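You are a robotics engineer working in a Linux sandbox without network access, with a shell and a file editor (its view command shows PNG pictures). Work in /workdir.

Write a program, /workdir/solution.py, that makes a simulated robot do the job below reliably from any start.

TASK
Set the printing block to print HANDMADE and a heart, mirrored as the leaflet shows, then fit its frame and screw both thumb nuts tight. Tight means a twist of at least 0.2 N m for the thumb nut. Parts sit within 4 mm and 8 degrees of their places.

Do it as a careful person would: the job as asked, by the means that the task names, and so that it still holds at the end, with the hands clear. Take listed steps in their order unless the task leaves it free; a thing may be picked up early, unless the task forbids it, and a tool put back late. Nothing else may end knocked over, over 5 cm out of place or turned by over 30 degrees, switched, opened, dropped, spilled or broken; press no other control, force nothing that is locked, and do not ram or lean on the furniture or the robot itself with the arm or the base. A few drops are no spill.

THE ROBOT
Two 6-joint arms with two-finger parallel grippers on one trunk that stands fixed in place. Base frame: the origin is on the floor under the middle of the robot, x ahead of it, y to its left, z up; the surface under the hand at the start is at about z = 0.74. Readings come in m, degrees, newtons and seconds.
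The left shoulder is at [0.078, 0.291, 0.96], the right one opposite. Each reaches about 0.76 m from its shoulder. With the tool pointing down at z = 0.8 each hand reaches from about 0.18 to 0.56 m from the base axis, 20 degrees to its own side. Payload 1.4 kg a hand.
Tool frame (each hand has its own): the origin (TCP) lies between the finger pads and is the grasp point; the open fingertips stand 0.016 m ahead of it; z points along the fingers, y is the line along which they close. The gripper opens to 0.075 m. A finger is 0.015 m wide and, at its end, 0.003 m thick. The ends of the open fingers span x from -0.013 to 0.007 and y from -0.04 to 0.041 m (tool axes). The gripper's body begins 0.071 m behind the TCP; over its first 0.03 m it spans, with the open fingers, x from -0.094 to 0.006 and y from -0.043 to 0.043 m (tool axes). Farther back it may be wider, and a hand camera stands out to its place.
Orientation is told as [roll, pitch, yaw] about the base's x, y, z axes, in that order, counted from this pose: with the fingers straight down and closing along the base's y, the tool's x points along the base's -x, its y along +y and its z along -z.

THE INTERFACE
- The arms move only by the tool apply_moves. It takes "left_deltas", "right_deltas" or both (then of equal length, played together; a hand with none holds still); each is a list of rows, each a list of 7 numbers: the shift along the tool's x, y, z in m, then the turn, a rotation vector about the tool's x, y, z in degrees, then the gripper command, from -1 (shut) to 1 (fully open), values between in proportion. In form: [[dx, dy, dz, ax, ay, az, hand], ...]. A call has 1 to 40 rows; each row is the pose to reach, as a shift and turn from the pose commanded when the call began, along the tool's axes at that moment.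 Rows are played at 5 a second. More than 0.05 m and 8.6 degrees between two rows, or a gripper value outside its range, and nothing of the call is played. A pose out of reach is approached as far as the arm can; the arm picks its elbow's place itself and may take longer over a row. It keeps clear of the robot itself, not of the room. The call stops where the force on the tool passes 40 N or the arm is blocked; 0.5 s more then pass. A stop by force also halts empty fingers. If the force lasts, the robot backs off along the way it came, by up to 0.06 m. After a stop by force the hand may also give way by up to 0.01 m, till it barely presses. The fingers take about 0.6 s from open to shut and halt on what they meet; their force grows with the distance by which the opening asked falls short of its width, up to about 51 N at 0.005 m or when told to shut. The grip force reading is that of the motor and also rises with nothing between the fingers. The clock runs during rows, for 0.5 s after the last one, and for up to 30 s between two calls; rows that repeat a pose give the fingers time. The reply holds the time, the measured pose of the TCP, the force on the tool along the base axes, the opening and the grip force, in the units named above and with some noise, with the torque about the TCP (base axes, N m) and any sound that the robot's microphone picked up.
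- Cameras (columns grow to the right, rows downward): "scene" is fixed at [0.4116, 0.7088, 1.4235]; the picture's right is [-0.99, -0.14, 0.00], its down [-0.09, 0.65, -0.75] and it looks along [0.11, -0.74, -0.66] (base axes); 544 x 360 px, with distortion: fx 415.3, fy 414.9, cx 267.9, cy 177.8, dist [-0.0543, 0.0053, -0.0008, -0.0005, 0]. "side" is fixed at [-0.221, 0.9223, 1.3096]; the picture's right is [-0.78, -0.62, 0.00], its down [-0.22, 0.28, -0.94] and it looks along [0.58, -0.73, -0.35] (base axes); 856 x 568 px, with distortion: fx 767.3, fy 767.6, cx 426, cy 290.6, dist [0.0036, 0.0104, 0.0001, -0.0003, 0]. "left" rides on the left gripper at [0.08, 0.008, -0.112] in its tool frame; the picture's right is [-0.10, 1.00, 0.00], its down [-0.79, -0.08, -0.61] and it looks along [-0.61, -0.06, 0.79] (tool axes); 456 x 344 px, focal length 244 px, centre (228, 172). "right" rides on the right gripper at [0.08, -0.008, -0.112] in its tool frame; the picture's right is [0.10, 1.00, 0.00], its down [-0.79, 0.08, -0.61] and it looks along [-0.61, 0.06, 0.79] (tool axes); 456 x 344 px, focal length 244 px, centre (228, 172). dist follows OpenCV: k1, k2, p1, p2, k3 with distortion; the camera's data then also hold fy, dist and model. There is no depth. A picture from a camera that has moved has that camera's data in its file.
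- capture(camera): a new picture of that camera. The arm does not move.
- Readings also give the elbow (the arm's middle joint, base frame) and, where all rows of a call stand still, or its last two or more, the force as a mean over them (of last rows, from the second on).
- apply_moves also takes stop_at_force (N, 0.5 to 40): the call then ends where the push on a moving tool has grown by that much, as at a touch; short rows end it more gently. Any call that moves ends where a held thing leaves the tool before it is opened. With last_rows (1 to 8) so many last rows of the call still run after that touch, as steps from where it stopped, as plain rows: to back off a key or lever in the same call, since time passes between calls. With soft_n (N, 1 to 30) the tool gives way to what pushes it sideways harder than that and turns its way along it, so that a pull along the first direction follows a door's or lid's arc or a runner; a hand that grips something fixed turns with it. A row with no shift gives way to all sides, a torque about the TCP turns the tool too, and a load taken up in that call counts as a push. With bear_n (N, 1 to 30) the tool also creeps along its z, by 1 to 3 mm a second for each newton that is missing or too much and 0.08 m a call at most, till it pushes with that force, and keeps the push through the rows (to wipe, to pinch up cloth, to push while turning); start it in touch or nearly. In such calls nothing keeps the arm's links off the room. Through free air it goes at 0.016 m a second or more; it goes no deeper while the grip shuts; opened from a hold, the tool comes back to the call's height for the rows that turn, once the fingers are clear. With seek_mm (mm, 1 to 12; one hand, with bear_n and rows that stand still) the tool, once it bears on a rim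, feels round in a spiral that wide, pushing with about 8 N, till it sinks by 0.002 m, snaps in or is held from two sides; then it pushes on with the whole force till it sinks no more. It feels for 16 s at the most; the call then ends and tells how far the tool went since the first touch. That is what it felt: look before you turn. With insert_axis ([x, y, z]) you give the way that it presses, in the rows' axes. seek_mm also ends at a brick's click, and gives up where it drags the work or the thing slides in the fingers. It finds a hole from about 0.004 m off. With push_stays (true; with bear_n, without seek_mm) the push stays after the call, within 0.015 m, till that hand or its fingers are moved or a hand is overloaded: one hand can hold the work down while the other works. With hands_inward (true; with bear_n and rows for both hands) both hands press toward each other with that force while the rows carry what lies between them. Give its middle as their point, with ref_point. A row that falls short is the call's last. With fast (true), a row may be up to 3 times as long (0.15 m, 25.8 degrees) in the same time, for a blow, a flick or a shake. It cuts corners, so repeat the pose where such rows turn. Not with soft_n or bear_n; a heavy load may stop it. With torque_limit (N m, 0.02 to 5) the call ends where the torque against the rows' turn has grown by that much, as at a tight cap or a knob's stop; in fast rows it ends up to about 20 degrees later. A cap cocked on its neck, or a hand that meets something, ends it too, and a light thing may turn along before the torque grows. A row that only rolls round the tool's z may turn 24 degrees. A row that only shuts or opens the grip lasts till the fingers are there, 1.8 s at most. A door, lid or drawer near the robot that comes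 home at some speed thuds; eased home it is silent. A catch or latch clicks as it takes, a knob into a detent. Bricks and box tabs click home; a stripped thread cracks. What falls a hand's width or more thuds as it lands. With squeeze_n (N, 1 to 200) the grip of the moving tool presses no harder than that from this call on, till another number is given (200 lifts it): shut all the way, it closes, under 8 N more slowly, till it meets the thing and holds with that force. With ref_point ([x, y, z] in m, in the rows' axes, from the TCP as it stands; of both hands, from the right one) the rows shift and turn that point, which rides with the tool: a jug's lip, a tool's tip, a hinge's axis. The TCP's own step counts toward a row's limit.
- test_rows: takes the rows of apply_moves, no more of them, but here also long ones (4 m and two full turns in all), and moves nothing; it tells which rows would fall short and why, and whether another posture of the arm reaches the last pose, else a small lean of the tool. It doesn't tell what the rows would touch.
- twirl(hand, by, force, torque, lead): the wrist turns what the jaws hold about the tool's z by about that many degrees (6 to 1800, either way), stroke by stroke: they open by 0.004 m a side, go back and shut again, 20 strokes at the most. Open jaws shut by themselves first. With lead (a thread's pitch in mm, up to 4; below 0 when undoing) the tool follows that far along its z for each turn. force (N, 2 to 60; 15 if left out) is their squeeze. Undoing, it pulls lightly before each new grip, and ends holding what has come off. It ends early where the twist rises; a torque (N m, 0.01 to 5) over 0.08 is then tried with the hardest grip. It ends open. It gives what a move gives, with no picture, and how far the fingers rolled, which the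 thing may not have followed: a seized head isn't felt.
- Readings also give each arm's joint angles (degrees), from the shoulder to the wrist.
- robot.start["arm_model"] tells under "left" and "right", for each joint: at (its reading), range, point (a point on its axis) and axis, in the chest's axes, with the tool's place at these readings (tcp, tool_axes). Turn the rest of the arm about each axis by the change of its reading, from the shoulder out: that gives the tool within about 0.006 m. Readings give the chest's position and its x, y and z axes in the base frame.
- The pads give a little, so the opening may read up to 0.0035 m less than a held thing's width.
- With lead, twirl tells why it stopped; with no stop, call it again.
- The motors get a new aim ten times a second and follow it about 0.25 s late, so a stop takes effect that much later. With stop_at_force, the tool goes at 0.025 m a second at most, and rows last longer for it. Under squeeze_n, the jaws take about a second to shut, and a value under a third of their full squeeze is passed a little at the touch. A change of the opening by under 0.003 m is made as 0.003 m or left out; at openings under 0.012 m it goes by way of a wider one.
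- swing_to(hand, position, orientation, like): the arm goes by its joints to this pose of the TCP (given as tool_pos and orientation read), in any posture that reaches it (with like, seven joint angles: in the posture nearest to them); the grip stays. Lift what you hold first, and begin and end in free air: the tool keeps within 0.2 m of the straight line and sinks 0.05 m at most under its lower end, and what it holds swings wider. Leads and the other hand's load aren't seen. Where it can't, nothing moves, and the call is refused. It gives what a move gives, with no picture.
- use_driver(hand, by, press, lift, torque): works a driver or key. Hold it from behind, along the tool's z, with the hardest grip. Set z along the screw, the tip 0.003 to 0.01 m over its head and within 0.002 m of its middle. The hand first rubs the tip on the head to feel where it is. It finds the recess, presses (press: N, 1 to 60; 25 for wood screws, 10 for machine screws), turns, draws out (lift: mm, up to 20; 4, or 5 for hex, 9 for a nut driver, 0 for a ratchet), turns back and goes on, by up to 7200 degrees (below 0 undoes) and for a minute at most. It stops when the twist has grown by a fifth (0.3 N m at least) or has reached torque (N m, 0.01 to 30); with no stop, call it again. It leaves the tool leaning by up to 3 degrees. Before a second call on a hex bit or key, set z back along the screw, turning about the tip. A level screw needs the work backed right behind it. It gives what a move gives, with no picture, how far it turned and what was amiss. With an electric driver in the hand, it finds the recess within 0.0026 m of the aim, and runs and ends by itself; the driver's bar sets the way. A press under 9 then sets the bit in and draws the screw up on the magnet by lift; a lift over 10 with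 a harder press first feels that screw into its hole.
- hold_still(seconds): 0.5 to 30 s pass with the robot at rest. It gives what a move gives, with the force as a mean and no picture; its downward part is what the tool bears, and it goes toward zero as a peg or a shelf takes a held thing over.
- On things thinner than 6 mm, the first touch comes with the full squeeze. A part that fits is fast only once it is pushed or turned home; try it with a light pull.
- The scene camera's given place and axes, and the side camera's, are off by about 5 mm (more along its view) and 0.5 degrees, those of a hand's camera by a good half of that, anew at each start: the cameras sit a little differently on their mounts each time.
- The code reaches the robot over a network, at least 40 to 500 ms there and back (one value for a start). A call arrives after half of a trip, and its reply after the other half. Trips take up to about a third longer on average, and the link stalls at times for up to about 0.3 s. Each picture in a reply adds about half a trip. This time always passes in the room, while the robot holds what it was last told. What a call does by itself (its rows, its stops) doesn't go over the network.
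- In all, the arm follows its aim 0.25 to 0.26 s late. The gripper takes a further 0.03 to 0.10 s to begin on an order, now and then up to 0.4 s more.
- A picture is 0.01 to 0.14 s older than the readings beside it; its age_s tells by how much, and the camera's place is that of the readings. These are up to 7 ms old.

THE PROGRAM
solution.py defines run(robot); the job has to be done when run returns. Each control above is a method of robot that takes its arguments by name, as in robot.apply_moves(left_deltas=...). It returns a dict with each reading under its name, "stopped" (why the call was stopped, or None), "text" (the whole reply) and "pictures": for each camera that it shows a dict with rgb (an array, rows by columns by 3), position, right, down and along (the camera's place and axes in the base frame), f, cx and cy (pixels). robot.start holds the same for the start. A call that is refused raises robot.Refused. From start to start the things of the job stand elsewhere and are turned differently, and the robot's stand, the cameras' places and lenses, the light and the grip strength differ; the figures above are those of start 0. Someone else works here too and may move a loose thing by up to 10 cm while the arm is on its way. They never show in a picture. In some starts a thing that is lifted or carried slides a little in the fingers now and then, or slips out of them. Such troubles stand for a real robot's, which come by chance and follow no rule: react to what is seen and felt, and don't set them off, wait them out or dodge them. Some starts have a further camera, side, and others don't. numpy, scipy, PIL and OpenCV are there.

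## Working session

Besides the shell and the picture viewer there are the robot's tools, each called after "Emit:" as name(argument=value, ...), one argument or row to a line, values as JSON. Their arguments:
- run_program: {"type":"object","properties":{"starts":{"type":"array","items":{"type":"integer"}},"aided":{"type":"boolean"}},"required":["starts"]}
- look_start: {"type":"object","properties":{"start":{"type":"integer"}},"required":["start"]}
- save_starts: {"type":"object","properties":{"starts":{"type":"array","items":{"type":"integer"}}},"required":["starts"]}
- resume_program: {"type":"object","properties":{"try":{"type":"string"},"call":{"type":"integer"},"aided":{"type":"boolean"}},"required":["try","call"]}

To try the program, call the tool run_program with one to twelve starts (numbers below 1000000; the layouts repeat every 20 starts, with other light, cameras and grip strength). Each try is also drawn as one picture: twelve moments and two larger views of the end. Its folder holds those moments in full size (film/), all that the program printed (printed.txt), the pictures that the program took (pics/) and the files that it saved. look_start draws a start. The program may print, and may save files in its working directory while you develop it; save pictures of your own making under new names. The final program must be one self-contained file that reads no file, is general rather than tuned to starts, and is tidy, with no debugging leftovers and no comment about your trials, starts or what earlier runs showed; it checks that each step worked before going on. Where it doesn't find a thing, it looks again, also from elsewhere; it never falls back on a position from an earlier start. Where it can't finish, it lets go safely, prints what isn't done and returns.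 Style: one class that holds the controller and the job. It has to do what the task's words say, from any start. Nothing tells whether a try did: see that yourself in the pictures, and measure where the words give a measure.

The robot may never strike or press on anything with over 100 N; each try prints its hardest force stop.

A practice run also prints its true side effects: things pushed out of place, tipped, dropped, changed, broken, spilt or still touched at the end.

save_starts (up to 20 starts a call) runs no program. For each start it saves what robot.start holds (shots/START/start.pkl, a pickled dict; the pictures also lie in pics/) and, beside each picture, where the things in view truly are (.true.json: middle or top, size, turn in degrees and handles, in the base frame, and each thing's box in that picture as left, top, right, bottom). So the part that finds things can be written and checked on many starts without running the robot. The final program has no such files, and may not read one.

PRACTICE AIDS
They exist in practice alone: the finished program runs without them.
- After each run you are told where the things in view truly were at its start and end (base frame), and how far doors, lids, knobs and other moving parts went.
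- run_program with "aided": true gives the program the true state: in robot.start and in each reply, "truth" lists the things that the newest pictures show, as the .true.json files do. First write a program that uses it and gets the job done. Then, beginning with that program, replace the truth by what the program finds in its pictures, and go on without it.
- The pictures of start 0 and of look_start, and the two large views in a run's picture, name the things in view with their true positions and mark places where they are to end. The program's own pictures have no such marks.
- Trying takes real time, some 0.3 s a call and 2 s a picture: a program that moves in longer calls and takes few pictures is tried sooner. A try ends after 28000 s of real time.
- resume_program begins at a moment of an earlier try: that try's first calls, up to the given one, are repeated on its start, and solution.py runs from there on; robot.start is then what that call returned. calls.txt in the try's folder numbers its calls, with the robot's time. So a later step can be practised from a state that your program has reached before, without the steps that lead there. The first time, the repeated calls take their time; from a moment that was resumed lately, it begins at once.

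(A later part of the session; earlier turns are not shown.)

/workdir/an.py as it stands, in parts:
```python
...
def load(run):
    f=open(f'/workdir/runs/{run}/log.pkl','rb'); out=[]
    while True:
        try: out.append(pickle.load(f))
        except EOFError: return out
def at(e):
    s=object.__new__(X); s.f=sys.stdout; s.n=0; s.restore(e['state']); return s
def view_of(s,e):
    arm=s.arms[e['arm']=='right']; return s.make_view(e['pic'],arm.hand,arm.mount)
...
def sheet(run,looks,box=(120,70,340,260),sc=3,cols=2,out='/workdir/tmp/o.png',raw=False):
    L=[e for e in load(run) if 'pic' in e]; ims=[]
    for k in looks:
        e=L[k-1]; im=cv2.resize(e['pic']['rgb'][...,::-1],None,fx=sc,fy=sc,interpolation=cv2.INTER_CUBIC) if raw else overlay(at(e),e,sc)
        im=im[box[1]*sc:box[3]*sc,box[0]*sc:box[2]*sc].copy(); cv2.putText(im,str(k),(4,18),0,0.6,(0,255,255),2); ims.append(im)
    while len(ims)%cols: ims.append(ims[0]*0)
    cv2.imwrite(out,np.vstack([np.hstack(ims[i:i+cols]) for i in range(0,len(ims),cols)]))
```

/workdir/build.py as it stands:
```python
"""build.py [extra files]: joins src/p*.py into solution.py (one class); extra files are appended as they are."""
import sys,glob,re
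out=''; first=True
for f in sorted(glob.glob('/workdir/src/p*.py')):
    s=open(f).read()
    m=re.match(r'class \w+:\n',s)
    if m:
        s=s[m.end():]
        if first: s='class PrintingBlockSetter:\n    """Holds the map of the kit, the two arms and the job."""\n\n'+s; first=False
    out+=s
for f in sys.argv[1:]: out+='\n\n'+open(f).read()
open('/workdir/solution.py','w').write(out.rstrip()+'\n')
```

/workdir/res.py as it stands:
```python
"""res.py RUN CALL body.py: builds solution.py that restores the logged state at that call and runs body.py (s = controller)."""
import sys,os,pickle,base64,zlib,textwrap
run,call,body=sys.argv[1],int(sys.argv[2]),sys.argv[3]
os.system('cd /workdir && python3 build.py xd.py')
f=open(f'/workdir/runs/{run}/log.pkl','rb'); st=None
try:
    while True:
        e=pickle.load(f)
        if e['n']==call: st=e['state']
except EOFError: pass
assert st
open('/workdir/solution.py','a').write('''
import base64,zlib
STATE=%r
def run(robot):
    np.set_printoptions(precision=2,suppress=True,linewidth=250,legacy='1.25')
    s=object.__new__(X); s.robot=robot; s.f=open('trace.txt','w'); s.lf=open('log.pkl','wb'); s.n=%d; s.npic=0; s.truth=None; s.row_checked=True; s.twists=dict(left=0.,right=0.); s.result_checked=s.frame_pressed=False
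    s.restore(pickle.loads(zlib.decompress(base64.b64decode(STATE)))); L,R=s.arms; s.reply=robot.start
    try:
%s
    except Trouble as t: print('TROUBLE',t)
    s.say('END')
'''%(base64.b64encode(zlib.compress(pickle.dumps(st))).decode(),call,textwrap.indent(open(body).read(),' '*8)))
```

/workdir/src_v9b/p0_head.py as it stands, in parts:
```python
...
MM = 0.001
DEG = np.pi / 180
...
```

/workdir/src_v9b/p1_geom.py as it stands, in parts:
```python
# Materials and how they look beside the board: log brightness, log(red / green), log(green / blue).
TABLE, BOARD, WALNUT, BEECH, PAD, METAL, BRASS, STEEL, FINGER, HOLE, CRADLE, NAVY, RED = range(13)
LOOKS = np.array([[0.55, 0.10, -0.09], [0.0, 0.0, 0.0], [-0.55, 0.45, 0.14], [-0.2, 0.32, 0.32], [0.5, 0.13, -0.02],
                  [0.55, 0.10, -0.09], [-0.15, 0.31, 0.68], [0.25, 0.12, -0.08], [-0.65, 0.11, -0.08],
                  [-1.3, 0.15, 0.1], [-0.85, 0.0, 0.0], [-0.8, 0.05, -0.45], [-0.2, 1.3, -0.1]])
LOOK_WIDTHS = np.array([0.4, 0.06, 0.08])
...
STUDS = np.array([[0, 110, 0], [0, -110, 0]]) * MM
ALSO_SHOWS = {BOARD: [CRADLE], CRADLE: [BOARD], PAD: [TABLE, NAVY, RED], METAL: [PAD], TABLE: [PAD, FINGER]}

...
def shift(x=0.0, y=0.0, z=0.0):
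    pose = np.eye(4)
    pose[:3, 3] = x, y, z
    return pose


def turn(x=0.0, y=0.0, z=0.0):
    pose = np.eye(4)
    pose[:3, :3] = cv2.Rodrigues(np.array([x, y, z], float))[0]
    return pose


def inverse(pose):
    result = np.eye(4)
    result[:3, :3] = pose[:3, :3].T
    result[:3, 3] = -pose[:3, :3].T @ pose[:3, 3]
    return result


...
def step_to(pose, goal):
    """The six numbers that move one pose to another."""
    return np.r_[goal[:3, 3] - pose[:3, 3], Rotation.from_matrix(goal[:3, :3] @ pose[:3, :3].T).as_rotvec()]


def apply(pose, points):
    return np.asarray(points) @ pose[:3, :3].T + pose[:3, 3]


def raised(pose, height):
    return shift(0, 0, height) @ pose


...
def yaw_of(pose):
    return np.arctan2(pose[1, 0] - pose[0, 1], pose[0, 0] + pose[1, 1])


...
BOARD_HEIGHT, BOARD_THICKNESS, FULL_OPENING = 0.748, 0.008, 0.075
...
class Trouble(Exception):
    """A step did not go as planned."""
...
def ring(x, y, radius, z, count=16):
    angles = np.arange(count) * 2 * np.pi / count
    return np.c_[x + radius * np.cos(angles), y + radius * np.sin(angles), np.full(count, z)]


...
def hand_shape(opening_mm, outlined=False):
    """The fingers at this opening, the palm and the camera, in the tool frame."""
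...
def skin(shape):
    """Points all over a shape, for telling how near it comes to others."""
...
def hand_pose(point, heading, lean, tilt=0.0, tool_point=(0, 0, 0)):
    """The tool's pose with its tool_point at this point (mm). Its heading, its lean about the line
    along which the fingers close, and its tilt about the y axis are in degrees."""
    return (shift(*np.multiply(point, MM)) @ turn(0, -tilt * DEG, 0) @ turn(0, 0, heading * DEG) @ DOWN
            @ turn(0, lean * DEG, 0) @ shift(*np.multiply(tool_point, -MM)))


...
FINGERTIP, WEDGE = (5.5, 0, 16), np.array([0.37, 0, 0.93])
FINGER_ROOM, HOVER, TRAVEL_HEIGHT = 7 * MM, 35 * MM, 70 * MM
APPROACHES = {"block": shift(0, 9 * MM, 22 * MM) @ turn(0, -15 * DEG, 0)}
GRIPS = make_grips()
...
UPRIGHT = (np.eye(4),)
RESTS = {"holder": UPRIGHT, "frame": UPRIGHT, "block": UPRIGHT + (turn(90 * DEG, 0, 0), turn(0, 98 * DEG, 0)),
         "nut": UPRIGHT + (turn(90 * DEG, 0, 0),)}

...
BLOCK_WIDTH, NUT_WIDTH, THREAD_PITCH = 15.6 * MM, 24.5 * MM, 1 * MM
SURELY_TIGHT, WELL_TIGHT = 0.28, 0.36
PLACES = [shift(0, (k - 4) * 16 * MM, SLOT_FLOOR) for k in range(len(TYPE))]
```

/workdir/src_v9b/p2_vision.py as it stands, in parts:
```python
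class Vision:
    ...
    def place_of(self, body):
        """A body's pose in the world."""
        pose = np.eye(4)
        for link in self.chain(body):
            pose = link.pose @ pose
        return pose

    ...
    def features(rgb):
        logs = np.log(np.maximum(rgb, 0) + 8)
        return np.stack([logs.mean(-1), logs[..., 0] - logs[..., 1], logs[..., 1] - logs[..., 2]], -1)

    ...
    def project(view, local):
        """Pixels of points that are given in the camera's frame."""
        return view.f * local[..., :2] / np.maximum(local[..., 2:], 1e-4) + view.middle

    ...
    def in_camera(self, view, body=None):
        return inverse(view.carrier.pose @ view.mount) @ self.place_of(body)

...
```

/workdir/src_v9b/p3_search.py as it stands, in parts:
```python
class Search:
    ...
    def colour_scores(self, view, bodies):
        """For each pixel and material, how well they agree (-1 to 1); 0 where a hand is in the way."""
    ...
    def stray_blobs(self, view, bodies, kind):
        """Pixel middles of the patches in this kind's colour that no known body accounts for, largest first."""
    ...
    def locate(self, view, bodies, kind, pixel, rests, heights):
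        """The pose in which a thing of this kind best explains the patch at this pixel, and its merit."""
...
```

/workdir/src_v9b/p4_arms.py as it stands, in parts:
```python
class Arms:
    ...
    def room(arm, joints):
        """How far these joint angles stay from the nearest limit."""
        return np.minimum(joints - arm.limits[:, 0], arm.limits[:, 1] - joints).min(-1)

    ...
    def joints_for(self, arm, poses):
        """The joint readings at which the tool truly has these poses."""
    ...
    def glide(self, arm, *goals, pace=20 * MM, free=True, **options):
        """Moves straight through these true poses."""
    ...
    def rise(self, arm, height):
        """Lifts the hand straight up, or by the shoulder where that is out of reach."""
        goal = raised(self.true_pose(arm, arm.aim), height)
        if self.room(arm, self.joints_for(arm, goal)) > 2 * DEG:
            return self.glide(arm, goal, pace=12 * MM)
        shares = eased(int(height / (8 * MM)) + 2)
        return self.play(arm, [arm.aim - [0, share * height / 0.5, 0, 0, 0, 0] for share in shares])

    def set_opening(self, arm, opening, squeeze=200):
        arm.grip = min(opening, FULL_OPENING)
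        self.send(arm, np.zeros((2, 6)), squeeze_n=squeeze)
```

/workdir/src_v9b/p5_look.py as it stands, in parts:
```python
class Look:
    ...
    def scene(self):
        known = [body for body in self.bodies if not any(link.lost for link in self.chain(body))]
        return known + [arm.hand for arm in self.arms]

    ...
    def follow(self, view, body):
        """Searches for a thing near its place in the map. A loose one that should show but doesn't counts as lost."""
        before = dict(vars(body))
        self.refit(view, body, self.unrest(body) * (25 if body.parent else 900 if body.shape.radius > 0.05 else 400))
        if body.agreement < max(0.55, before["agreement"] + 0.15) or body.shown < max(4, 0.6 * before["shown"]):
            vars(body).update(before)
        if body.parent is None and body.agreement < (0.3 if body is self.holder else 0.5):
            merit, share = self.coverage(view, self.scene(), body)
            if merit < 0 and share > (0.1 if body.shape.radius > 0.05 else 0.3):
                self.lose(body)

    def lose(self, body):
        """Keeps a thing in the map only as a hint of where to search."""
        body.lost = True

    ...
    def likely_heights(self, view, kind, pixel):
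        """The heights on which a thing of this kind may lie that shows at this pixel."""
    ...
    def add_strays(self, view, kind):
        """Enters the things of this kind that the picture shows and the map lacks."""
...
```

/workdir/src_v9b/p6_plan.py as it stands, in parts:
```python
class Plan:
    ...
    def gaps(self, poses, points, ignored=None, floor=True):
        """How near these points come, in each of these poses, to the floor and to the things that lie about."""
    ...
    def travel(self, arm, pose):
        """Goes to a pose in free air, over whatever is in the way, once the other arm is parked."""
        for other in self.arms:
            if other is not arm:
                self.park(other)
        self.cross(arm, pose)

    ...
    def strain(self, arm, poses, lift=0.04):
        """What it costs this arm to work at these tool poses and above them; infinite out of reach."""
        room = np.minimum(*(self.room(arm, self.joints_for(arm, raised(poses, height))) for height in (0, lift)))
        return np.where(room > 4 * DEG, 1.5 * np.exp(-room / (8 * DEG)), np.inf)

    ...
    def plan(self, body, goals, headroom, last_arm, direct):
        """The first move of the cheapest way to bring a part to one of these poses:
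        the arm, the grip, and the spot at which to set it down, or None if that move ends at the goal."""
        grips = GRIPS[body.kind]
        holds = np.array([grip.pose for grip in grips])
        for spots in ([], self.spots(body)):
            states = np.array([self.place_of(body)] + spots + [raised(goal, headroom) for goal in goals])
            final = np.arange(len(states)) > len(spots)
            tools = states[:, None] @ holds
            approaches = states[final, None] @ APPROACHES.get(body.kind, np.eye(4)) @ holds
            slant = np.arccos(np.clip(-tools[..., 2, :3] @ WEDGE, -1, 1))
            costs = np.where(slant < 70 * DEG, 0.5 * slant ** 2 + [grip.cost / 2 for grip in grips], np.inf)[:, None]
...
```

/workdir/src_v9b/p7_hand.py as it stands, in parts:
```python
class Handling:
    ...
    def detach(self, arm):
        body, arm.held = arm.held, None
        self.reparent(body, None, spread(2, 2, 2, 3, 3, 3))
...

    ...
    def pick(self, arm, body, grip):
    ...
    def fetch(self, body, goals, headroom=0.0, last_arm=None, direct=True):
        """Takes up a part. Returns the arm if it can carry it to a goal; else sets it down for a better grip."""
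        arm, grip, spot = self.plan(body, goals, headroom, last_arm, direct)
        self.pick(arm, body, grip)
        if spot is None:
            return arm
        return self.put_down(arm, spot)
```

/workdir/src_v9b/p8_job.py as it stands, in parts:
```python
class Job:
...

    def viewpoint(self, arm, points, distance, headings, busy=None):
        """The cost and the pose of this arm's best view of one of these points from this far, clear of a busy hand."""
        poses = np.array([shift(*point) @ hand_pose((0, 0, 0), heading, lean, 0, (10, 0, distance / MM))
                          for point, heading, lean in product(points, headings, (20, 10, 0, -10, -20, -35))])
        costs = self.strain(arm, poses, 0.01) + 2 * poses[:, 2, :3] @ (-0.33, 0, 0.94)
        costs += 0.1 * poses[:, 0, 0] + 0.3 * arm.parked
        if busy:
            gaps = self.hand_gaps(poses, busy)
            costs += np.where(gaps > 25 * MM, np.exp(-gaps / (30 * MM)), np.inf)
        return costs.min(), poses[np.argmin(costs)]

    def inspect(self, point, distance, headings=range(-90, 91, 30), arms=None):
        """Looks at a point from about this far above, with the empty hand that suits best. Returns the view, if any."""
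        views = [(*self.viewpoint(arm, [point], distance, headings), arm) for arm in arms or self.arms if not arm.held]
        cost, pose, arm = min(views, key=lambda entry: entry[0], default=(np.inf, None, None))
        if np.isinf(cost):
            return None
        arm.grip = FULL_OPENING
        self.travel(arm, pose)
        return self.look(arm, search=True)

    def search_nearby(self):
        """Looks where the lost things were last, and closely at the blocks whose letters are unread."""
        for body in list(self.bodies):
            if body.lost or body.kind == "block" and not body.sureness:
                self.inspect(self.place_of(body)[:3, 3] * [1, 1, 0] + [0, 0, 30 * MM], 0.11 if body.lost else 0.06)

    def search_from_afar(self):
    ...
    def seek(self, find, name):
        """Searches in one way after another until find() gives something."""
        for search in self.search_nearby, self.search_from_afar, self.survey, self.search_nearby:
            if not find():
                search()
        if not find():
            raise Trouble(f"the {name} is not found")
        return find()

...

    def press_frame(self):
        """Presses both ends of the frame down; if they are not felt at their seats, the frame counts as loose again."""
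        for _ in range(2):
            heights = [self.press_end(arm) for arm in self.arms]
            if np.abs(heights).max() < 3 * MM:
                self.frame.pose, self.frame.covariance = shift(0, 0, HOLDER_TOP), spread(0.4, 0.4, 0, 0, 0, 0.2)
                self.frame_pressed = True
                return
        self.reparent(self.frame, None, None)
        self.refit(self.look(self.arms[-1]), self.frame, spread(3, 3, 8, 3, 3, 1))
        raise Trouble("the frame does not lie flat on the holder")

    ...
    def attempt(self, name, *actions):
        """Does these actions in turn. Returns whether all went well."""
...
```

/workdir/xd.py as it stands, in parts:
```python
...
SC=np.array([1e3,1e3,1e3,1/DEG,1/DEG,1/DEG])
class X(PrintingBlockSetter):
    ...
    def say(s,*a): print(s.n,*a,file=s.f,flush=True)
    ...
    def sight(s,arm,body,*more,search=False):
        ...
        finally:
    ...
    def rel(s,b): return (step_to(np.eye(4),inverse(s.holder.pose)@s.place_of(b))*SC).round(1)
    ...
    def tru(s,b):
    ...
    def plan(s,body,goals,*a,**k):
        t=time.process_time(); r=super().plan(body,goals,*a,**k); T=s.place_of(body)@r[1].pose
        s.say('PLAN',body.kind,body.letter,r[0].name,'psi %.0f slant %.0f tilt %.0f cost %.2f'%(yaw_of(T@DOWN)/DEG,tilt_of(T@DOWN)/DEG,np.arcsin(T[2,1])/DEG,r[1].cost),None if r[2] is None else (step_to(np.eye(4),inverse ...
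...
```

View /workdir/tmp/o.png

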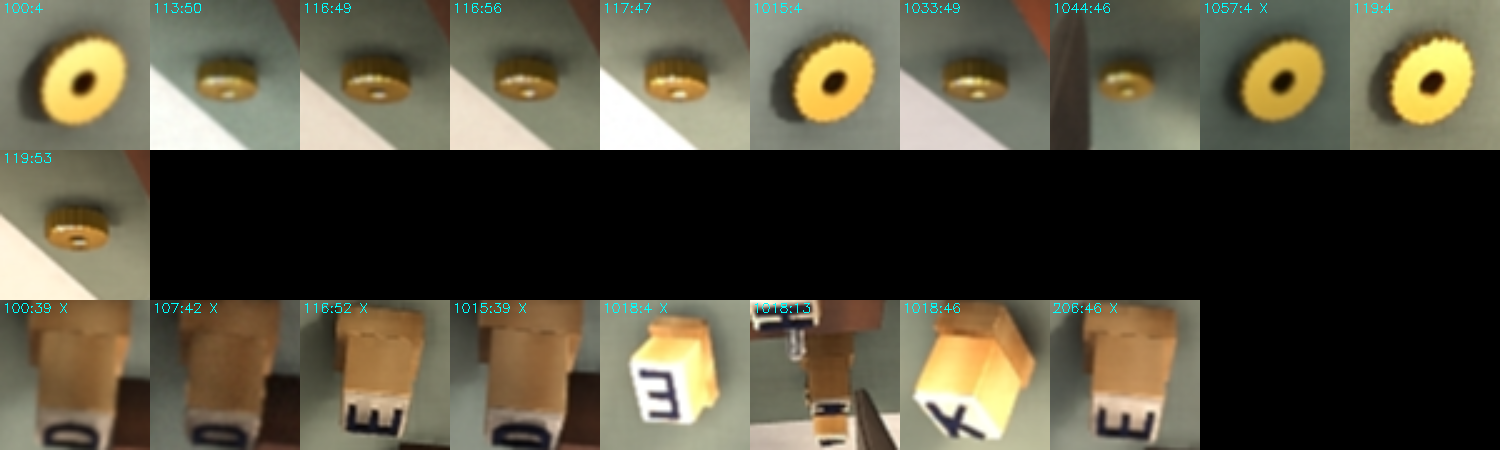

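```bash
cd /workdir && cat ed.py && python3 - <<'E'
from ed import sub
import glob
def S(a,b):
    f=[p for p in sorted(glob.glob('/workdir/src/p*.py')) if a in open(p).read()]
    assert len(f)==1,(a,f)
    t=open(f[0]).read(); assert t.count(a)==1,a
    open(f[0],'w').write(t.replace(a,b))
S("CRADLE, NAVY, RED = range(13)","CRADLE, NAVY, RED, GLEAM = range(14)")
S("[-0.8, 0.05, -0.45], [-0.2, 1.3, -0.1]])","[-0.8, 0.05, -0.45], [-0.2, 1.3, -0.1],\n                  [0.6, 0.09, 0.5]])")
S("METAL: [PAD], TABLE: [PAD, FINGER]}","METAL: [PAD], TABLE: [PAD, FINGER],\n              BRASS: [GLEAM]}")
S('''    def viewpoint(self, arm, points, distance, headings, busy=None):''','''    def viewpoint(self, arm, points, distance, headings, leans=VIEW_LEANS, busy=None):''')
S("product(points, headings, (20, 10, 0, -10, -20, -35))","product(points, headings, leans)")
S("headings=range(-90, 91, 30), arms=None):","headings=range(-90, 91, 30), arms=None, leans=VIEW_LEANS):")
S('''        views = [(*self.viewpoint(arm, [point], distance, headings), arm) for arm in arms or self.arms if not arm.held]
''','''        views = [(*self.viewpoint(arm, [point], distance, headings, leans), arm)
                 for arm in arms or self.arms if not arm.held]
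''')
S('''    def search_nearby(self):''','''    def search_nearby(self, leans=VIEW_LEANS):''')
S('''                self.inspect(self.place_of(body)[:3, 3] * [1, 1, 0] + [0, 0, 30 * MM], 0.11 if body.lost else 0.06)
''','''                point = self.place_of(body)[:3, 3] * [1, 1, 0] + [0, 0, 30 * MM]
                self.inspect(point, 0.11 if body.lost else 0.06, leans=leans)
''')
S('''        for search in self.search_nearby, self.search_from_afar, self.survey, self.search_nearby:
''','''        for search in self.search_nearby, self.search_from_afar, self.survey, partial(self.search_nearby, SLANTED):
''')
S('''APPROACHES = {''','''VIEW_LEANS, SLANTED = (20, 10, 0, -10, -20, -35), (-10, -20, -35)
APPROACHES = {''')
S('''RESTS = {"holder": UPRIGHT, "frame": UPRIGHT, "block": UPRIGHT + (turn(90 * DEG, 0, 0), turn(0, 98 * DEG, 0)),
         "nut": UPRIGHT + (turn(90 * DEG, 0, 0),)}''','''RESTS = {"holder": UPRIGHT, "frame": UPRIGHT + (turn(0, 35 * DEG, 0),),
         "block": UPRIGHT + (turn(90 * DEG, 0, 0), turn(0, 98 * DEG, 0)), "nut": UPRIGHT + (turn(90 * DEG, 0, 0),)}''')
S('''        the arm, the grip, and the spot at which to set it down, or None if that move ends at the goal."""''',
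  '''        the arm, the grip, and the spot at which to set it down, or None if that move ends at the goal.
        Returns None if there is no way."""''')
S('''        self.lose(body)
        raise Trouble(f"the {body.kind} can't be gripped where it seems to lie")
''','''        return None
''')
S('''        arm, grip, spot = self.plan(body, goals, headroom, last_arm, direct)
        self.pick(arm, body, grip)
''','''        move = self.plan(body, goals, headroom, last_arm, direct)
        if move is None:
            if body is self.frame:
                self.drag_frame()
            self.lose(body)
            raise Trouble(f"the {body.kind} can't be gripped where it seems to lie")
        arm, grip, spot = move
        self.pick(arm, body, grip)
''')
S('''    def press_frame(self):''','''    def drag_frame(self):
        """Draws a frame that lies against the holder away from it, with the shut fingers in its window."""
        def stroke(pose):
            """The tool's first and last pose, as low as the things under the window allow."""
            middle = apply(self.frame.pose, self.frame.shape.middle)
            aside = apply(inverse(self.holder.pose), middle)[0]
            start = shift(*middle[:2]) @ turn(0, 0, yaw_of(self.frame.pose)) @ pose
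            way = shift(*self.holder.pose[:3, 0] * (np.copysign(FRAME_LANE, aside) - aside))
            starts = np.array([raised(start, height) for height in np.arange(-6, 50) * MM])
            start = starts[np.argmax(self.gaps(starts, skin(hand_shape(0)), self.frame) > 1.5 * MM)]
            return np.array([start, way @ start])

        x, y, _ = np.abs(apply(inverse(self.holder.pose), self.frame.pose[:3, 3]))
        options = [(arm, hand_pose((0, 0, 0), heading, lean, 0, FINGERTIP))
                   for arm, heading, lean in product(self.arms, (-90, 90), (-40, -25, -10))]
        costs = [self.strain(arm, stroke(pose), 0.06).sum() for arm, pose in options]
        if x > FRAME_LANE - 8 * MM or y > 0.15 or np.isinf(min(costs)):
            return
        arm, pose = options[np.argmin(costs)]
        arm.grip = 30 * MM
        self.travel(arm, raised(stroke(pose)[0], 55 * MM))
        self.sight(arm, self.frame)
        self.set_opening(arm, 0)
        start, end = stroke(pose)
        self.glide(arm, raised(start, 25 * MM), start, end, pace=6 * MM, free=False)
        self.rise(arm, HOVER)

    def press_frame(self):''')
S('''SURELY_TIGHT, WELL_TIGHT =''','''FRAME_LANE = 75 * MM
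SURELY_TIGHT, WELL_TIGHT =''')
t=open('/workdir/xd.py').read()
t=t.replace("r=super().plan(body,goals,*a,**k); T=","r=super().plan(body,goals,*a,**k); s.say('AT',body.kind,s.rel(body),s.tru(body))\n        if r is None: s.say('NO PLAN'); return r\n        T=")
open('/workdir/xd.py','w').write(t)
E
python3 build.py xd.py; export OMP_NUM_THREADS=1; (time python3 t41.py nut 2 nut1) > tmp/a.txt 2>&1 & (time python3 t41.py block 4 block1) > tmp/b.txt 2>&1; wait; cat tmp/a.txt tmp/b.txt
```

```text
def sub(f,a,b,n=1):
    f='/workdir/src/'+f; s=open(f).read(); assert s.count(a)>=1,(f,a); assert n==0 or s.count(a)==n,(f,a,s.count(a)); open(f,'w').write(s.replace(a,b))
035_start100 1 / 15; 035_start107 0 / 16; 035_start108 0 / 16; 035_start111 0 / 12; 035_start112 0 / 16; 035_start113 1 / 14; 035_start114 0 / 16; 035_start115 0 / 18; 035_start116 1 / 17; 035_start117 0 / 17; 035_start118 0 / 15; 035_start119 0 / 5; 041_start1006 0 / 15; 041_start1015 0 / 16; 041_start1018 0 / 16; 041_start1029 0 / 15; 041_start1033 1 / 13; 041_start1034 0 / 16; 041_start1043 0 / 14; 041_start1044 1 / 15; 041_start1050 0 / 18; 041_start1057 1 / 14; 041_start1061 0 / 15; 041_start119 0 / 16; 043_start205 0 / 16; 043_start206 0 / 16; 
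TOTAL missed 6 of 392 misplaced 1

real	3m44.941s
user	3m39.147s
sys	0m2.306s
035_start100 1 / 21; 035_start107 1 / 25; 035_start108 0 / 24; 035_start111 0 / 19; 035_start112 0 / 24; 035_start113 0 / 18; 035_start114 0 / 21; 035_start115 0 / 22; 035_start116 1 / 24; 035_start117 0 / 22; 035_start118 0 / 23; 035_start119 0 / 28; 041_start1006 0 / 24; 041_start1015 1 / 21; 041_start1018 3 / 22; 041_start1029 0 / 21; 041_start1033 0 / 18; 041_start1034 0 / 23; 041_start1043 0 / 20; 041_start1044 0 / 23; 041_start1050 0 / 20; 041_start1057 0 / 19; 041_start1061 0 / 24; 041_start119 0 / 24; 043_start205 0 / 22; 043_start206 1 / 22; 
TOTAL missed 8 of 574 misplaced 6

real	8m10.462s
user	8m2.990s
sys	0m3.692s
```

```bash
cd /workdir && cat > t42.py <<'E'
exec(open('/workdir/an.py').read())
np.set_printoptions(precision=2,suppress=True)
for run,i in (('035_start100',4),('041_start1057',4),('041_start1015',4),('041_start119',4),('035_start113',50),('035_start116',56)):
    e=[e for e in load(run) if 'pic' in e][i-1]; s=at(e); v=view_of(s,e); s.colour_scores(v,s.scene())
    L=s.features(cv2.GaussianBlur(v.rgb,(0,0),0.7))-v.carrier.green
    for j,b in enumerate(s.bodies):
        if b.kind=='nut' and b.shown>3:
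            px=s.project(v,apply(s.in_camera(v,b),ring(0,0,8*MM,11.8*MM,4))).round().astype(int)
            if np.any(px<0) or np.any(px>=v.size): continue
            for x,y in px:
                l=L[y,x]; d=np.square((l-LOOKS)/LOOK_WIDTHS).sum(1); print(run,v.rgb[y,x],l,d.argmin(),d.min().round(1),v.scores[y,x,BRASS].round(2))
            t=at(e); w=view_of(t,e); c=t.bodies[j]; c.lost=True
            for p in t.stray_blobs(w,t.scene(),'nut')[:3]:
                pose,m=t.locate(w,t.scene(),'nut',p,RESTS['nut'],t.likely_heights(w,'nut',p)); print('  blob',p,round(m,2),(step_to(b.pose,pose)*SC))
            t.add_strays(w,'nut'); print('  ->',c.lost,step_to(b.pose,c.pose)*SC,c.agreement)
E
python3 t42.py
```

```text
035_start100 [255. 213.  99.] [0.31 0.19 0.59] 13 4.8 1.0
035_start100 [255. 219. 107.] [0.35 0.17 0.55] 13 2.4 1.0
035_start100 [255. 246. 140.] [0.47 0.06 0.4 ] 13 1.8 1.0
035_start100 [255. 240. 132.] [0.44 0.08 0.43] 13 0.9 1.0
  blob [333.72  33.78] 0.81 [ 0.64  1.14 -0.   -0.   -0.   10.  ]
  -> True [0. 0. 0. 0. 0. 0.] 0.45
035_start100 [195. 137.  47.] [-0.13  0.35  0.83] 6 4.2 1.0
035_start100 [195. 136.  47.] [-0.14  0.36  0.83] 6 4.2 1.0
035_start100 [202. 143.  50.] [-0.09  0.35  0.82] 6 3.5 1.0
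035_start100 [204. 146.  51.] [-0.08  0.34  0.83] 6 3.7 1.0
  blob [437.84  46.08] 0.72 [ 0.08 -0.38 -0.    0.    0.    0.  ]
  -> False [0. 0. 0. 0. 0. 0.] 0.7285714285714285
041_start1057 [202. 163.  59.] [0.33 0.32 0.82] 6 4.6 1.0
041_start1057 [207. 167.  61.] [0.36 0.32 0.81] 6 4.2 1.0
041_start1057 [224. 185.  71.] [0.46 0.3  0.78] 6 3.8 1.0
041_start1057 [223. 184.  70.] [0.45 0.3  0.78] 6 3.7 1.0
  blob [336.93  51.34] 0.79 [ 0.73  0.8   0.   -0.   -0.    0.  ]
  blob [442.2  53.7] 0.6 [-3.01 89.86  0.   -0.   -0.   15.  ]
  -> False [-3.92 88.97  0.   -0.   -0.   15.  ] 0.8888888888888888
041_start1015 [255. 199.  75.] [0.11 0.28 0.81] 6 3.5 1.0
041_start1015 [254. 205.  82.] [0.14 0.25 0.76] 6 2.7 1.0
041_start1015 [255. 224. 103.] [0.24 0.17 0.65] 13 5.8 1.0
041_start1015 [255. 220.  97.] [0.22 0.18 0.68] 6 5.5 1.0
  blob [326.52  40.43] 0.79 [ 0.53  0.75  0.   -0.   -0.    5.  ]
  -> False [-0.8   0.25  0.33  2.64  4.54  5.95] 0.4444444444444445
041_start1015 [205. 147.  55.] [-0.15  0.35  0.81] 6 3.2 1.0
041_start1015 [198. 140.  50.] [-0.2   0.36  0.84] 6 4.8 1.0
041_start1015 [203. 146.  54.] [-0.16  0.35  0.82] 6 3.8 1.0
041_start1015 [209. 152.  56.] [-0.12  0.35  0.82] 6 3.4 1.0
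  blob [434.65  36.02] 0.77 [ 0.57  0.08  0.    0.   -0.    0.  ]
  -> False [0. 0. 0. 0. 0. 0.] 0.7954545454545454
041_start119 [253. 221.  85.] [0.21 0.14 0.71] 13 8.2 1.0
041_start119 [255. 235. 102.] [0.28 0.09 0.6 ] 13 2.1 1.0
041_start119 [254. 255. 131.] [0.39 0.   0.44] 13 3.0 1.0
041_start119 [254. 237. 107.] [0.3  0.07 0.56] 13 1.2 1.0
  blob [323.37  29.8 ] 0.83 [ 1.01  0.93 -0.   -0.   -0.    5.  ]
  -> False [ 0.37 -0.16  0.74  1.19 -4.29  4.03] 0.4444444444444445
041_start119 [247. 176.  58.] [0.01 0.33 0.84] 6 4.2 1.0
041_start119 [241. 171.  55.] [-0.02  0.34  0.84] 6 4.6 1.0
041_start119 [248. 177.  60.] [0.02 0.33 0.83] 6 3.8 1.0
041_start119 [255. 183.  60.] [0.04 0.33 0.84] 6 4.1 1.0
  blob [431.57  34.6 ] 0.78 [ 0.53 -0.11  0.    0.    0.   20.  ]
  -> False [-0.03  0.03  0.    0.    0.   20.  ] 0.7272727272727274
035_start113 [176. 136.  57.] [0.16 0.33 0.69] 6 0.7 1.0
035_start113 [169. 128.  51.] [0.11 0.34 0.7 ] 6 0.8 1.0
035_start113 [161. 123.  50.] [0.09 0.33 0.67] 6 0.5 1.0
035_start113 [168. 130.  53.] [0.14 0.32 0.66] 6 0.7 1.0
  blob [118.52  77.24] 0.73 [ 0.29 -0.22  0.   -0.    0.   15.  ]
  -> False [ 0.01  0.04  0.   -0.    0.   15.  ] 0.9375
035_start113 [158. 122.  59.] [0.13 0.32 0.52] 6 4.4 1.0
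035_start113 [202. 179. 130.] [0.53 0.2  0.19] 4 7.9 -0.87
035_start113 [158. 125.  66.] [0.17 0.29 0.43] 3 3.0 -0.67
035_start113 [162. 148. 102.] [0.36 0.17 0.21] 4 8.6 -0.65
  blob [163.25 123.48] 0.13 [-0.17  1.41 -0.    0.    0.   10.  ]
  -> True [0. 0. 0. 0. 0. 0.] 0.7636363636363637
035_start116 [146. 106.  46.] [0.18 0.32 0.55] 6 3.3 1.0
035_start116 [169. 141.  97.] [0.57 0.2  0.15] 4 5.8 -0.97
035_start116 [139. 103.  46.] [0.15 0.31 0.53] 6 4.2 1.0
035_start116 [141. 119.  86.] [0.44 0.17 0.1 ] 4 2.8 -1.0
  blob [160.35 114.21] 0.15 [ 0.95  3.34 -0.   -0.    0.    5.  ]
  blob [153.83 120.92] 0.17 [ 0.83  1.48 -0.   -0.    0.    0.  ]
  -> True [0. 0. 0. 0. 0. 0.] 0.9090909090909091
035_start116 [161. 116.  42.] [0.22 0.34 0.72] 6 1.3 1.0
035_start116 [162. 117.  42.] [0.22 0.34 0.72] 6 1.3 1.0
035_start116 [159. 113.  39.] [0.2  0.34 0.73] 6 1.4 1.0
035_start116 [163. 117.  43.] [0.23 0.34 0.69] 6 1.2 1.0
  blob [111.31  67.8 ] 0.79 [  0.71   0.95   0.    -0.     0.   -10.  ]
  -> False [  0.01   0.05   0.    -0.     0.   -10.  ] 0.7875000000000002
```

```bash
cd /workdir && cat > b5.py <<'E'
cases=CASES
orig=s.lower_frame; fails=[0]
def lower(arm):
    print('-> holds the frame after',fails[0],'attempts'); fails[0]=0
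    if not cases: return orig(arm)
    x,y,a,h=cases.pop(0); print('DROP',x,y,a,h); s.say('DROP',x,y,a,h)
    s.travel(arm,s.holder.pose@shift(x*MM,y*MM,h*MM)@turn(0,0,a*DEG)@inverse(s.frame.pose))
    s.lose(s.detach(arm)); s.set_opening(arm,FULL_OPENING)
    raise Trouble('dropped')
s.lower_frame=lower
while s.frame.parent is not s.holder and fails[0]<8:
    fails[0]+=1
    s.attempt('fit',s.free_hands,s.fit_frame)
s.attempt('press',s.free_hands,s.press_frame)
E
sed 's/CASES/[(45,0,0,75),(32,5,3,75),(54,0,0,30),(20,-5,-6,75),(45,20,15,75)]/' b5.py > tmp/b.py && python3 res.py 043_start206 205 tmp/b.py
```

```text
(no output)
```

Emit:
resume_program(
  try="043_start206",
  call=205,
  aided=true,
)

```text
start 206: the program ran to its end; ended at 625 s after 47 calls; force stops 0; side effects: none; picture: runs/044_start206/film.png
truly, at the start (base frame, m): type holder middle [0.478, 0.054, 0.768], turned -91.0 degrees; letter h block middle [0.556, -0.132, 0.766], turned -85.0 degrees; letter a block middle [0.491, 0.299, 0.766], turned -89.0 degrees; letter n block middle [0.56, 0.238, 0.766], turned -94.0 degrees; letter d block middle [0.42, 0.24, 0.766], turned -87.0 degrees; letter m block middle [0.486, -0.131, 0.766], turned -95.0 degrees; letter a block middle [0.485, -0.191, 0.766], turned -88.0 degrees; letter d block middle [0.555, -0.192, 0.766], turned 86.0 degrees; letter e block middle [0.416, -0.13, 0.766], turned 92.0 degrees; heart block middle [0.49, 0.239, 0.766], turned 89.0 degrees; locking frame middle [0.613, 0.052, 0.763], turned -91.0 degrees; thumb nut middle [0.406, 0.099, 0.754], turned -91.0 degrees; thumb nut middle [0.405, 0.011, 0.754], turned -91.0 degrees; letter t block middle [0.421, 0.3, 0.766], turned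 -97.0 degrees; printing project board middle [0.523, 0.053, 0.751], turned -91.0 degrees; letter l block middle [0.561, 0.298, 0.766], turned -86.0 degrees
truly, at the end (base frame, m): type holder middle [0.478, 0.054, 0.768], turned -91.0 degrees; letter h block middle [0.477, -0.011, 0.778], turned -91.0 degrees; letter a block middle [0.478, 0.005, 0.778], turned -91.0 degrees; letter n block middle [0.478, 0.021, 0.778], turned -91.0 degrees; letter d block middle [0.478, 0.037, 0.778], turned -91.0 degrees; letter m block middle [0.478, 0.053, 0.778], turned -91.0 degrees; letter a block middle [0.478, 0.068, 0.778], turned -91.0 degrees; letter d block middle [0.478, 0.084, 0.778], turned -91.0 degrees; letter e block middle [0.479, 0.1, 0.778], turned -91.0 degrees; heart block middle [0.479, 0.116, 0.778], turned -91.0 degrees; locking frame middle [0.52, 0.055, 0.765], turned -91.0 degrees; thumb nut middle [0.406, 0.099, 0.754], turned -91.0 degrees; thumb nut middle [0.405, 0.011, 0.754], turned -91.0 degrees; printing project board middle [0.523, 0.053, 0.751], turned -91.0 degrees; letter k block middle [0.415, -0.19, 0.766], turned -91.0 degrees; letter t block middle [0.421, 0.3, 0.766], turned -97.0 degrees
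-> holds the frame after 1 attempts
DROP 45 0 0 75
An attempt to fit failed: dropped.
An attempt to fit failed: the frame can't be gripped where it seems to lie.
An attempt to fit failed: the frame can't be gripped where it seems to lie.
An attempt to fit failed: the frame can't be gripped where it seems to lie.
An attempt to fit failed: the frame can't be gripped where it seems to lie.
An attempt to fit failed: the frame can't be gripped where it seems to lie.
An attempt to fit failed: the frame can't be gripped where it seems to lie.
An attempt to fit failed: the frame can't be gripped where it seems to lie.
An attempt to fit failed: the frame can't be gripped where it seems to lie.
An attempt to press failed: the frame does not lie flat on the holder.
```

```bash
cd /workdir && cut -c1-220 runs/044_start206/trace.txt | sed -n 10,60p; python3 - <<'E'
exec(open('an.py').read())
sheet('044_start206',[3,4,5,6],box=(60,0,400,260),sc=2,cols=2)
E
```

```text
212   move l 6 t493 miss [-2.8  1.6 -4.4  0.2  1.   0.1] open 42.9 F [ 1. -0. -4.] Tz 0.04  
213 look 2 l True 120 0.85 inn [-0.7  0.3 -0.5  0.1  0.1 -0.1] 0.3s ('held', 63, 0.66, array([ 0.5,  0.1,  0.6,  0.1,  0.2, -0.1])) [('board', None, 9, 0.56, False)]
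213 DROP 45 0 0 75
214   move l 19 t498 miss [-2.5  2.8 -2.9  0.2  0.7  0.4] open 42.9 F [-5.  2.  1.] Tz 0.01  
215   move l 2 t500 miss [-2.6  2.6 -2.7  0.2  0.7  0.3] open 74.9 F [-0. -0.  0.] Tz -0.02  
215 TROUBLE dropped
215 STEP fit t500 wall 515
216   move l 40 t508 miss [ 1.9 -1.5  2.  -0.4 -0.9 -0.9] open 74.9 F [-7.  1.  0.] Tz -0.04  
217   move l 10 t511 miss [ 1.4 -0.6  1.4 -0.4 -0.4 -0.2] open 74.9 F [-2.  0.  1.] Tz -0.02  
218 look 3 l True 93 0.6 inn [-0.1 -0.3 -1.1  0.1  0.2  0.1] 4.7s  [('holder', None, 49, 0.58, False), ('nut', None, 11, 0.45, False), ('nut', None, 17, 0.58, False)]
218 AT frame [40.4  2.8 12.5 -0.6 41.7 -0.1] ('true', array([41.98,  1.68, 17.  ]), 42, -91.0)
218 NO PLAN
218 TROUBLE the frame can't be gripped where it seems to lie
218 STEP fit t511 wall 528
219   move l 2 t518 miss [ 1.8 -0.6  1.4 -0.3 -0.5  0. ] open 74.9 F [10. -2.  0.] Tz 0.03  
220 look 4 l True 95 0.61 inn [ 0.1  0.2 -0.   0.1  0.  -0.1] 3.9s  [('holder', None, 50, 0.58, False), ('frame', None, 108, 0.59, False), ('nut', None, 11, 0.45, False), ('nut', None, 17, 0.58, False)]
220 AT frame [42.1  2.3 12.5 -0.1 35.   0.2] ('true', array([41.98,  1.7 , 17.  ]), 42, -91.0)
220 NO PLAN
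220 TROUBLE the frame can't be gripped where it seems to lie
220 STEP fit t518 wall 538
221   move l 2 t525 miss [ 0.9 -1.1  1.1 -0.1 -0.2 -0.2] open 74.9 F [-7.  2.  0.] Tz -0.05  
222 look 5 l True 95 0.6 inn [0.3 0.6 0.4 0.  0.  0.1] 4.4s  [('holder', None, 50, 0.57, False), ('nut', None, 11, 0.45, False), ('nut', None, 17, 0.58, False)]
222 AT frame [40.5  3.4 10.3 -0.6 41.1 -0.1] ('true', array([41.97,  1.77, 17.  ]), 42, -91.0)
222 NO PLAN
222 TROUBLE the frame can't be gripped where it seems to lie
222 STEP fit t525 wall 547
223   move l 2 t532 miss [-0.1 -0.2  0.5 -0.2 -0.2 -0.3] open 74.9 F [ 8. -2.  1.] Tz 0.04  
224 look 6 l True 94 0.6 inn [ 0.1 -0.1 -0.1 -0.  -0.1 -0. ] 5.0s  [('nut', None, 10, 0.3, False), ('nut', None, 17, 0.58, False)]
224 AT frame [40.5  3.3 11.2 -0.7 41.3 -0.2] ('true', array([41.98,  1.62, 17.  ]), 42, -91.0)
224 NO PLAN
224 TROUBLE the frame can't be gripped where it seems to lie
224 STEP fit t532 wall 558
225   move l 2 t540 miss [-0.7  0.2  0.3 -0.2 -0.2 -0.4] open 74.9 F [ 4. -1. -1.] Tz 0.01  
226 look 7 l True 93 0.6 inn [ 0.1 -0.2  0.1 -0.   0.1  0. ] 4.6s  [('frame', None, 108, 0.5, False), ('nut', None, 9, 0.33, False), ('nut', None, 17, 0.58, False)]
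226 AT frame [40.5  1.9 12.5  0.2 35.  -0.7] ('true', array([41.98,  1.74, 17.  ]), 42, -91.0)
226 NO PLAN
226 TROUBLE the frame can't be gripped where it seems to lie
226 STEP fit t540 wall 568
227   move l 2 t547 miss [ 0.2  0.1  0.8 -0.2 -0.2  0. ] open 74.9 F [ 7. -1.  0.] Tz -0.02  
228 look 8 l True 96 0.6 inn [ 0.2  0.3  0.2 -0.   0.  -0. ] 3.4s  [('frame', None, 108, 0.51, False), ('nut', None, 11, 0.36, False), ('nut', None, 17, 0.58, False)]
228 AT frame [42.2  2.2 12.5 -0.1 35.   0.3] ('true', array([41.98,  1.73, 17.  ]), 42, -91.0)
228 NO PLAN
228 TROUBLE the frame can't be gripped where it seems to lie
228 STEP fit t547 wall 576
229   move l 2 t553 miss [ 0.  -0.5  0.1 -0.1  0.2  0. ] open 74.9 F [-9.  2. -1.] Tz -0.02  
230 look 9 l True 95 0.61 inn [-0.4 -0.1 -0.4  0.   0.2  0. ] 3.4s  [('frame', None, 108, 0.57, False), ('nut', None, 11, 0.45, False), ('nut', None, 17, 0.58, False)]
230 AT frame [42.2  2.  12.5 -0.1 35.   0.3] ('true', array([41.98,  1.72, 17.  ]), 42, -91.0)
230 NO PLAN
230 TROUBLE the frame can't be gripped where it seems to lie
230 STEP fit t553 wall 584
231   move l 2 t560 miss [ 0.2  0.  -1.1  0.3  0.3  0.3] open 74.9 F [ 0.  1. -1.] Tz -0.04  
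```

View /workdir/tmp/o.png

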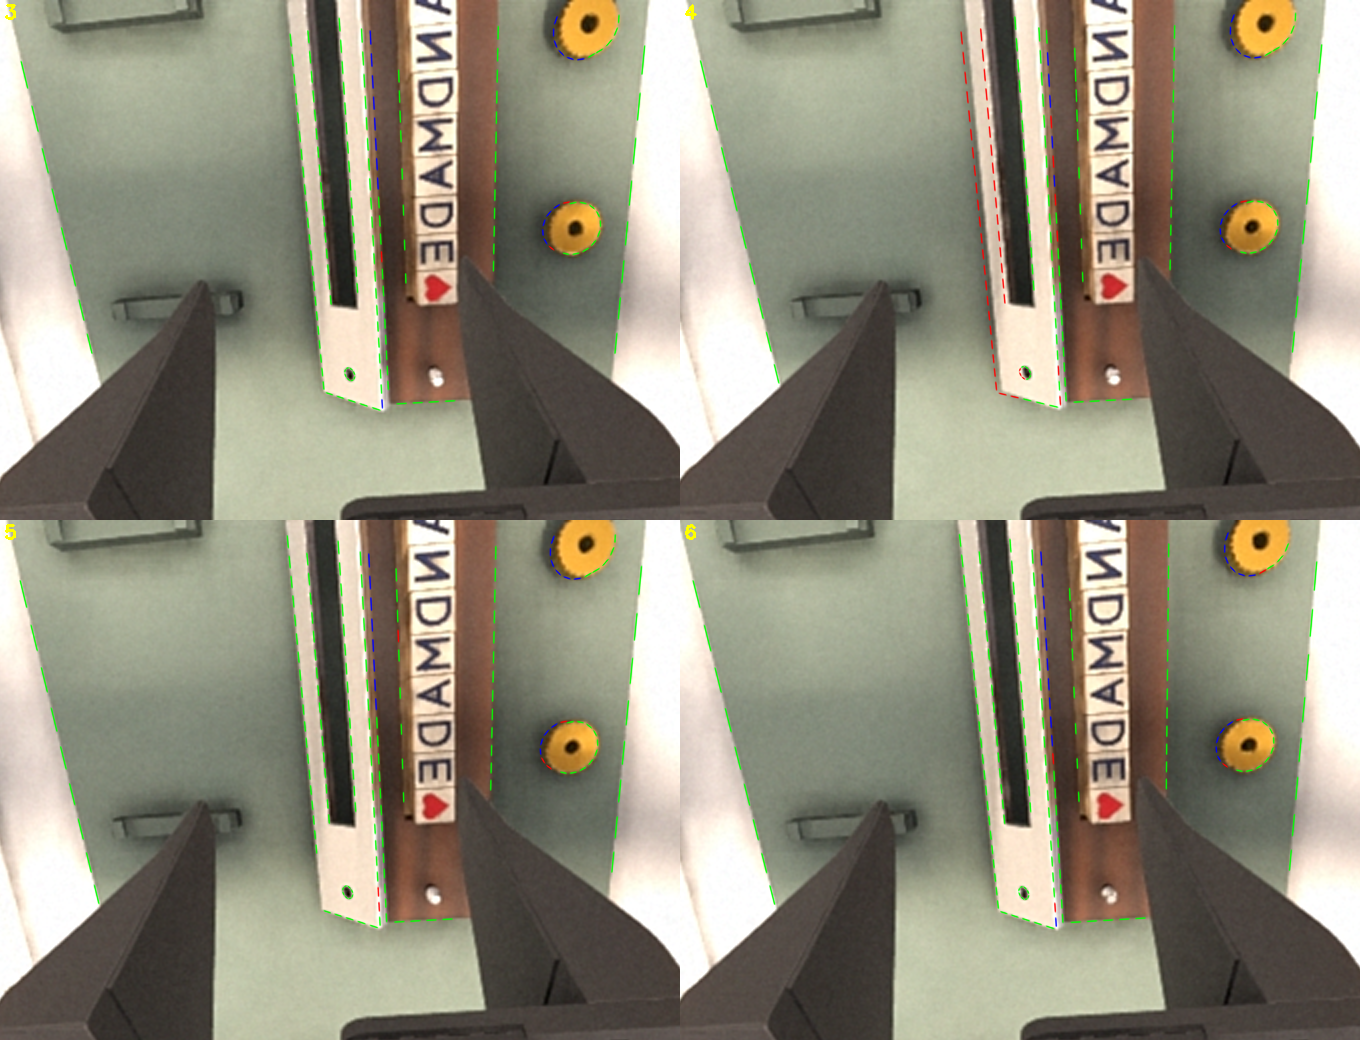

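```bash
cd /workdir && cat > t43.py <<'E'
exec(open('an.py').read())
e=[e for e in load('044_start206') if 'pic' in e][2]; s=at(e)
st=s.strain
def strain(arm,P,l=0.04):
    r=st(arm,P,l); print(arm.name,(P[:,:3,3]*1e3).round().tolist(),r,(s.room(arm,s.joints_for(arm,P))/DEG)); return r
s.strain=strain
print(s.frame.pose, s.frame.lost)
s.drag_frame()
E
python3 t43.py
```

```text
[[ 0.7  0.   0.7  0.5]
 [-0.   1.  -0.   0.1]
 [-0.7 -0.   0.7  0. ]
 [ 0.   0.   0.   1. ]] False
left [[519.0, 64.0, 18.0], [552.0, 64.0, 18.0]] [0.1 inf] [30.9  9.5]
left [[519.0, 60.0, 19.0], [552.0, 59.0, 19.0]] [0.5 inf] [ 16.1 -21.8]
left [[519.0, 55.0, 19.0], [551.0, 55.0, 19.0]] [inf inf] [-21.2 -34.6]
left [[519.0, 52.0, 18.0], [551.0, 52.0, 18.0]] [inf inf] [-52.2 -65.8]
left [[519.0, 56.0, 19.0], [551.0, 56.0, 19.0]] [inf inf] [-33.7 -47.2]
left [[519.0, 61.0, 19.0], [552.0, 60.0, 19.0]] [inf inf] [-13.8 -31.9]
right [[519.0, 64.0, 18.0], [552.0, 64.0, 18.0]] [inf inf] [ -87.1 -100. ]
right [[519.0, 60.0, 19.0], [552.0, 59.0, 19.0]] [inf inf] [-61.7 -74.4]
right [[519.0, 55.0, 19.0], [551.0, 55.0, 19.0]] [inf inf] [-39.1 -51.7]
right [[519.0, 52.0, 18.0], [551.0, 52.0, 18.0]] [0.2 inf] [22.4 -5.3]
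right [[519.0, 56.0, 19.0], [551.0, 56.0, 19.0]] [inf inf] [-21.4 -34. ]
right [[519.0, 61.0, 19.0], [552.0, 60.0, 19.0]] [inf inf] [-41.4 -54.1]
```

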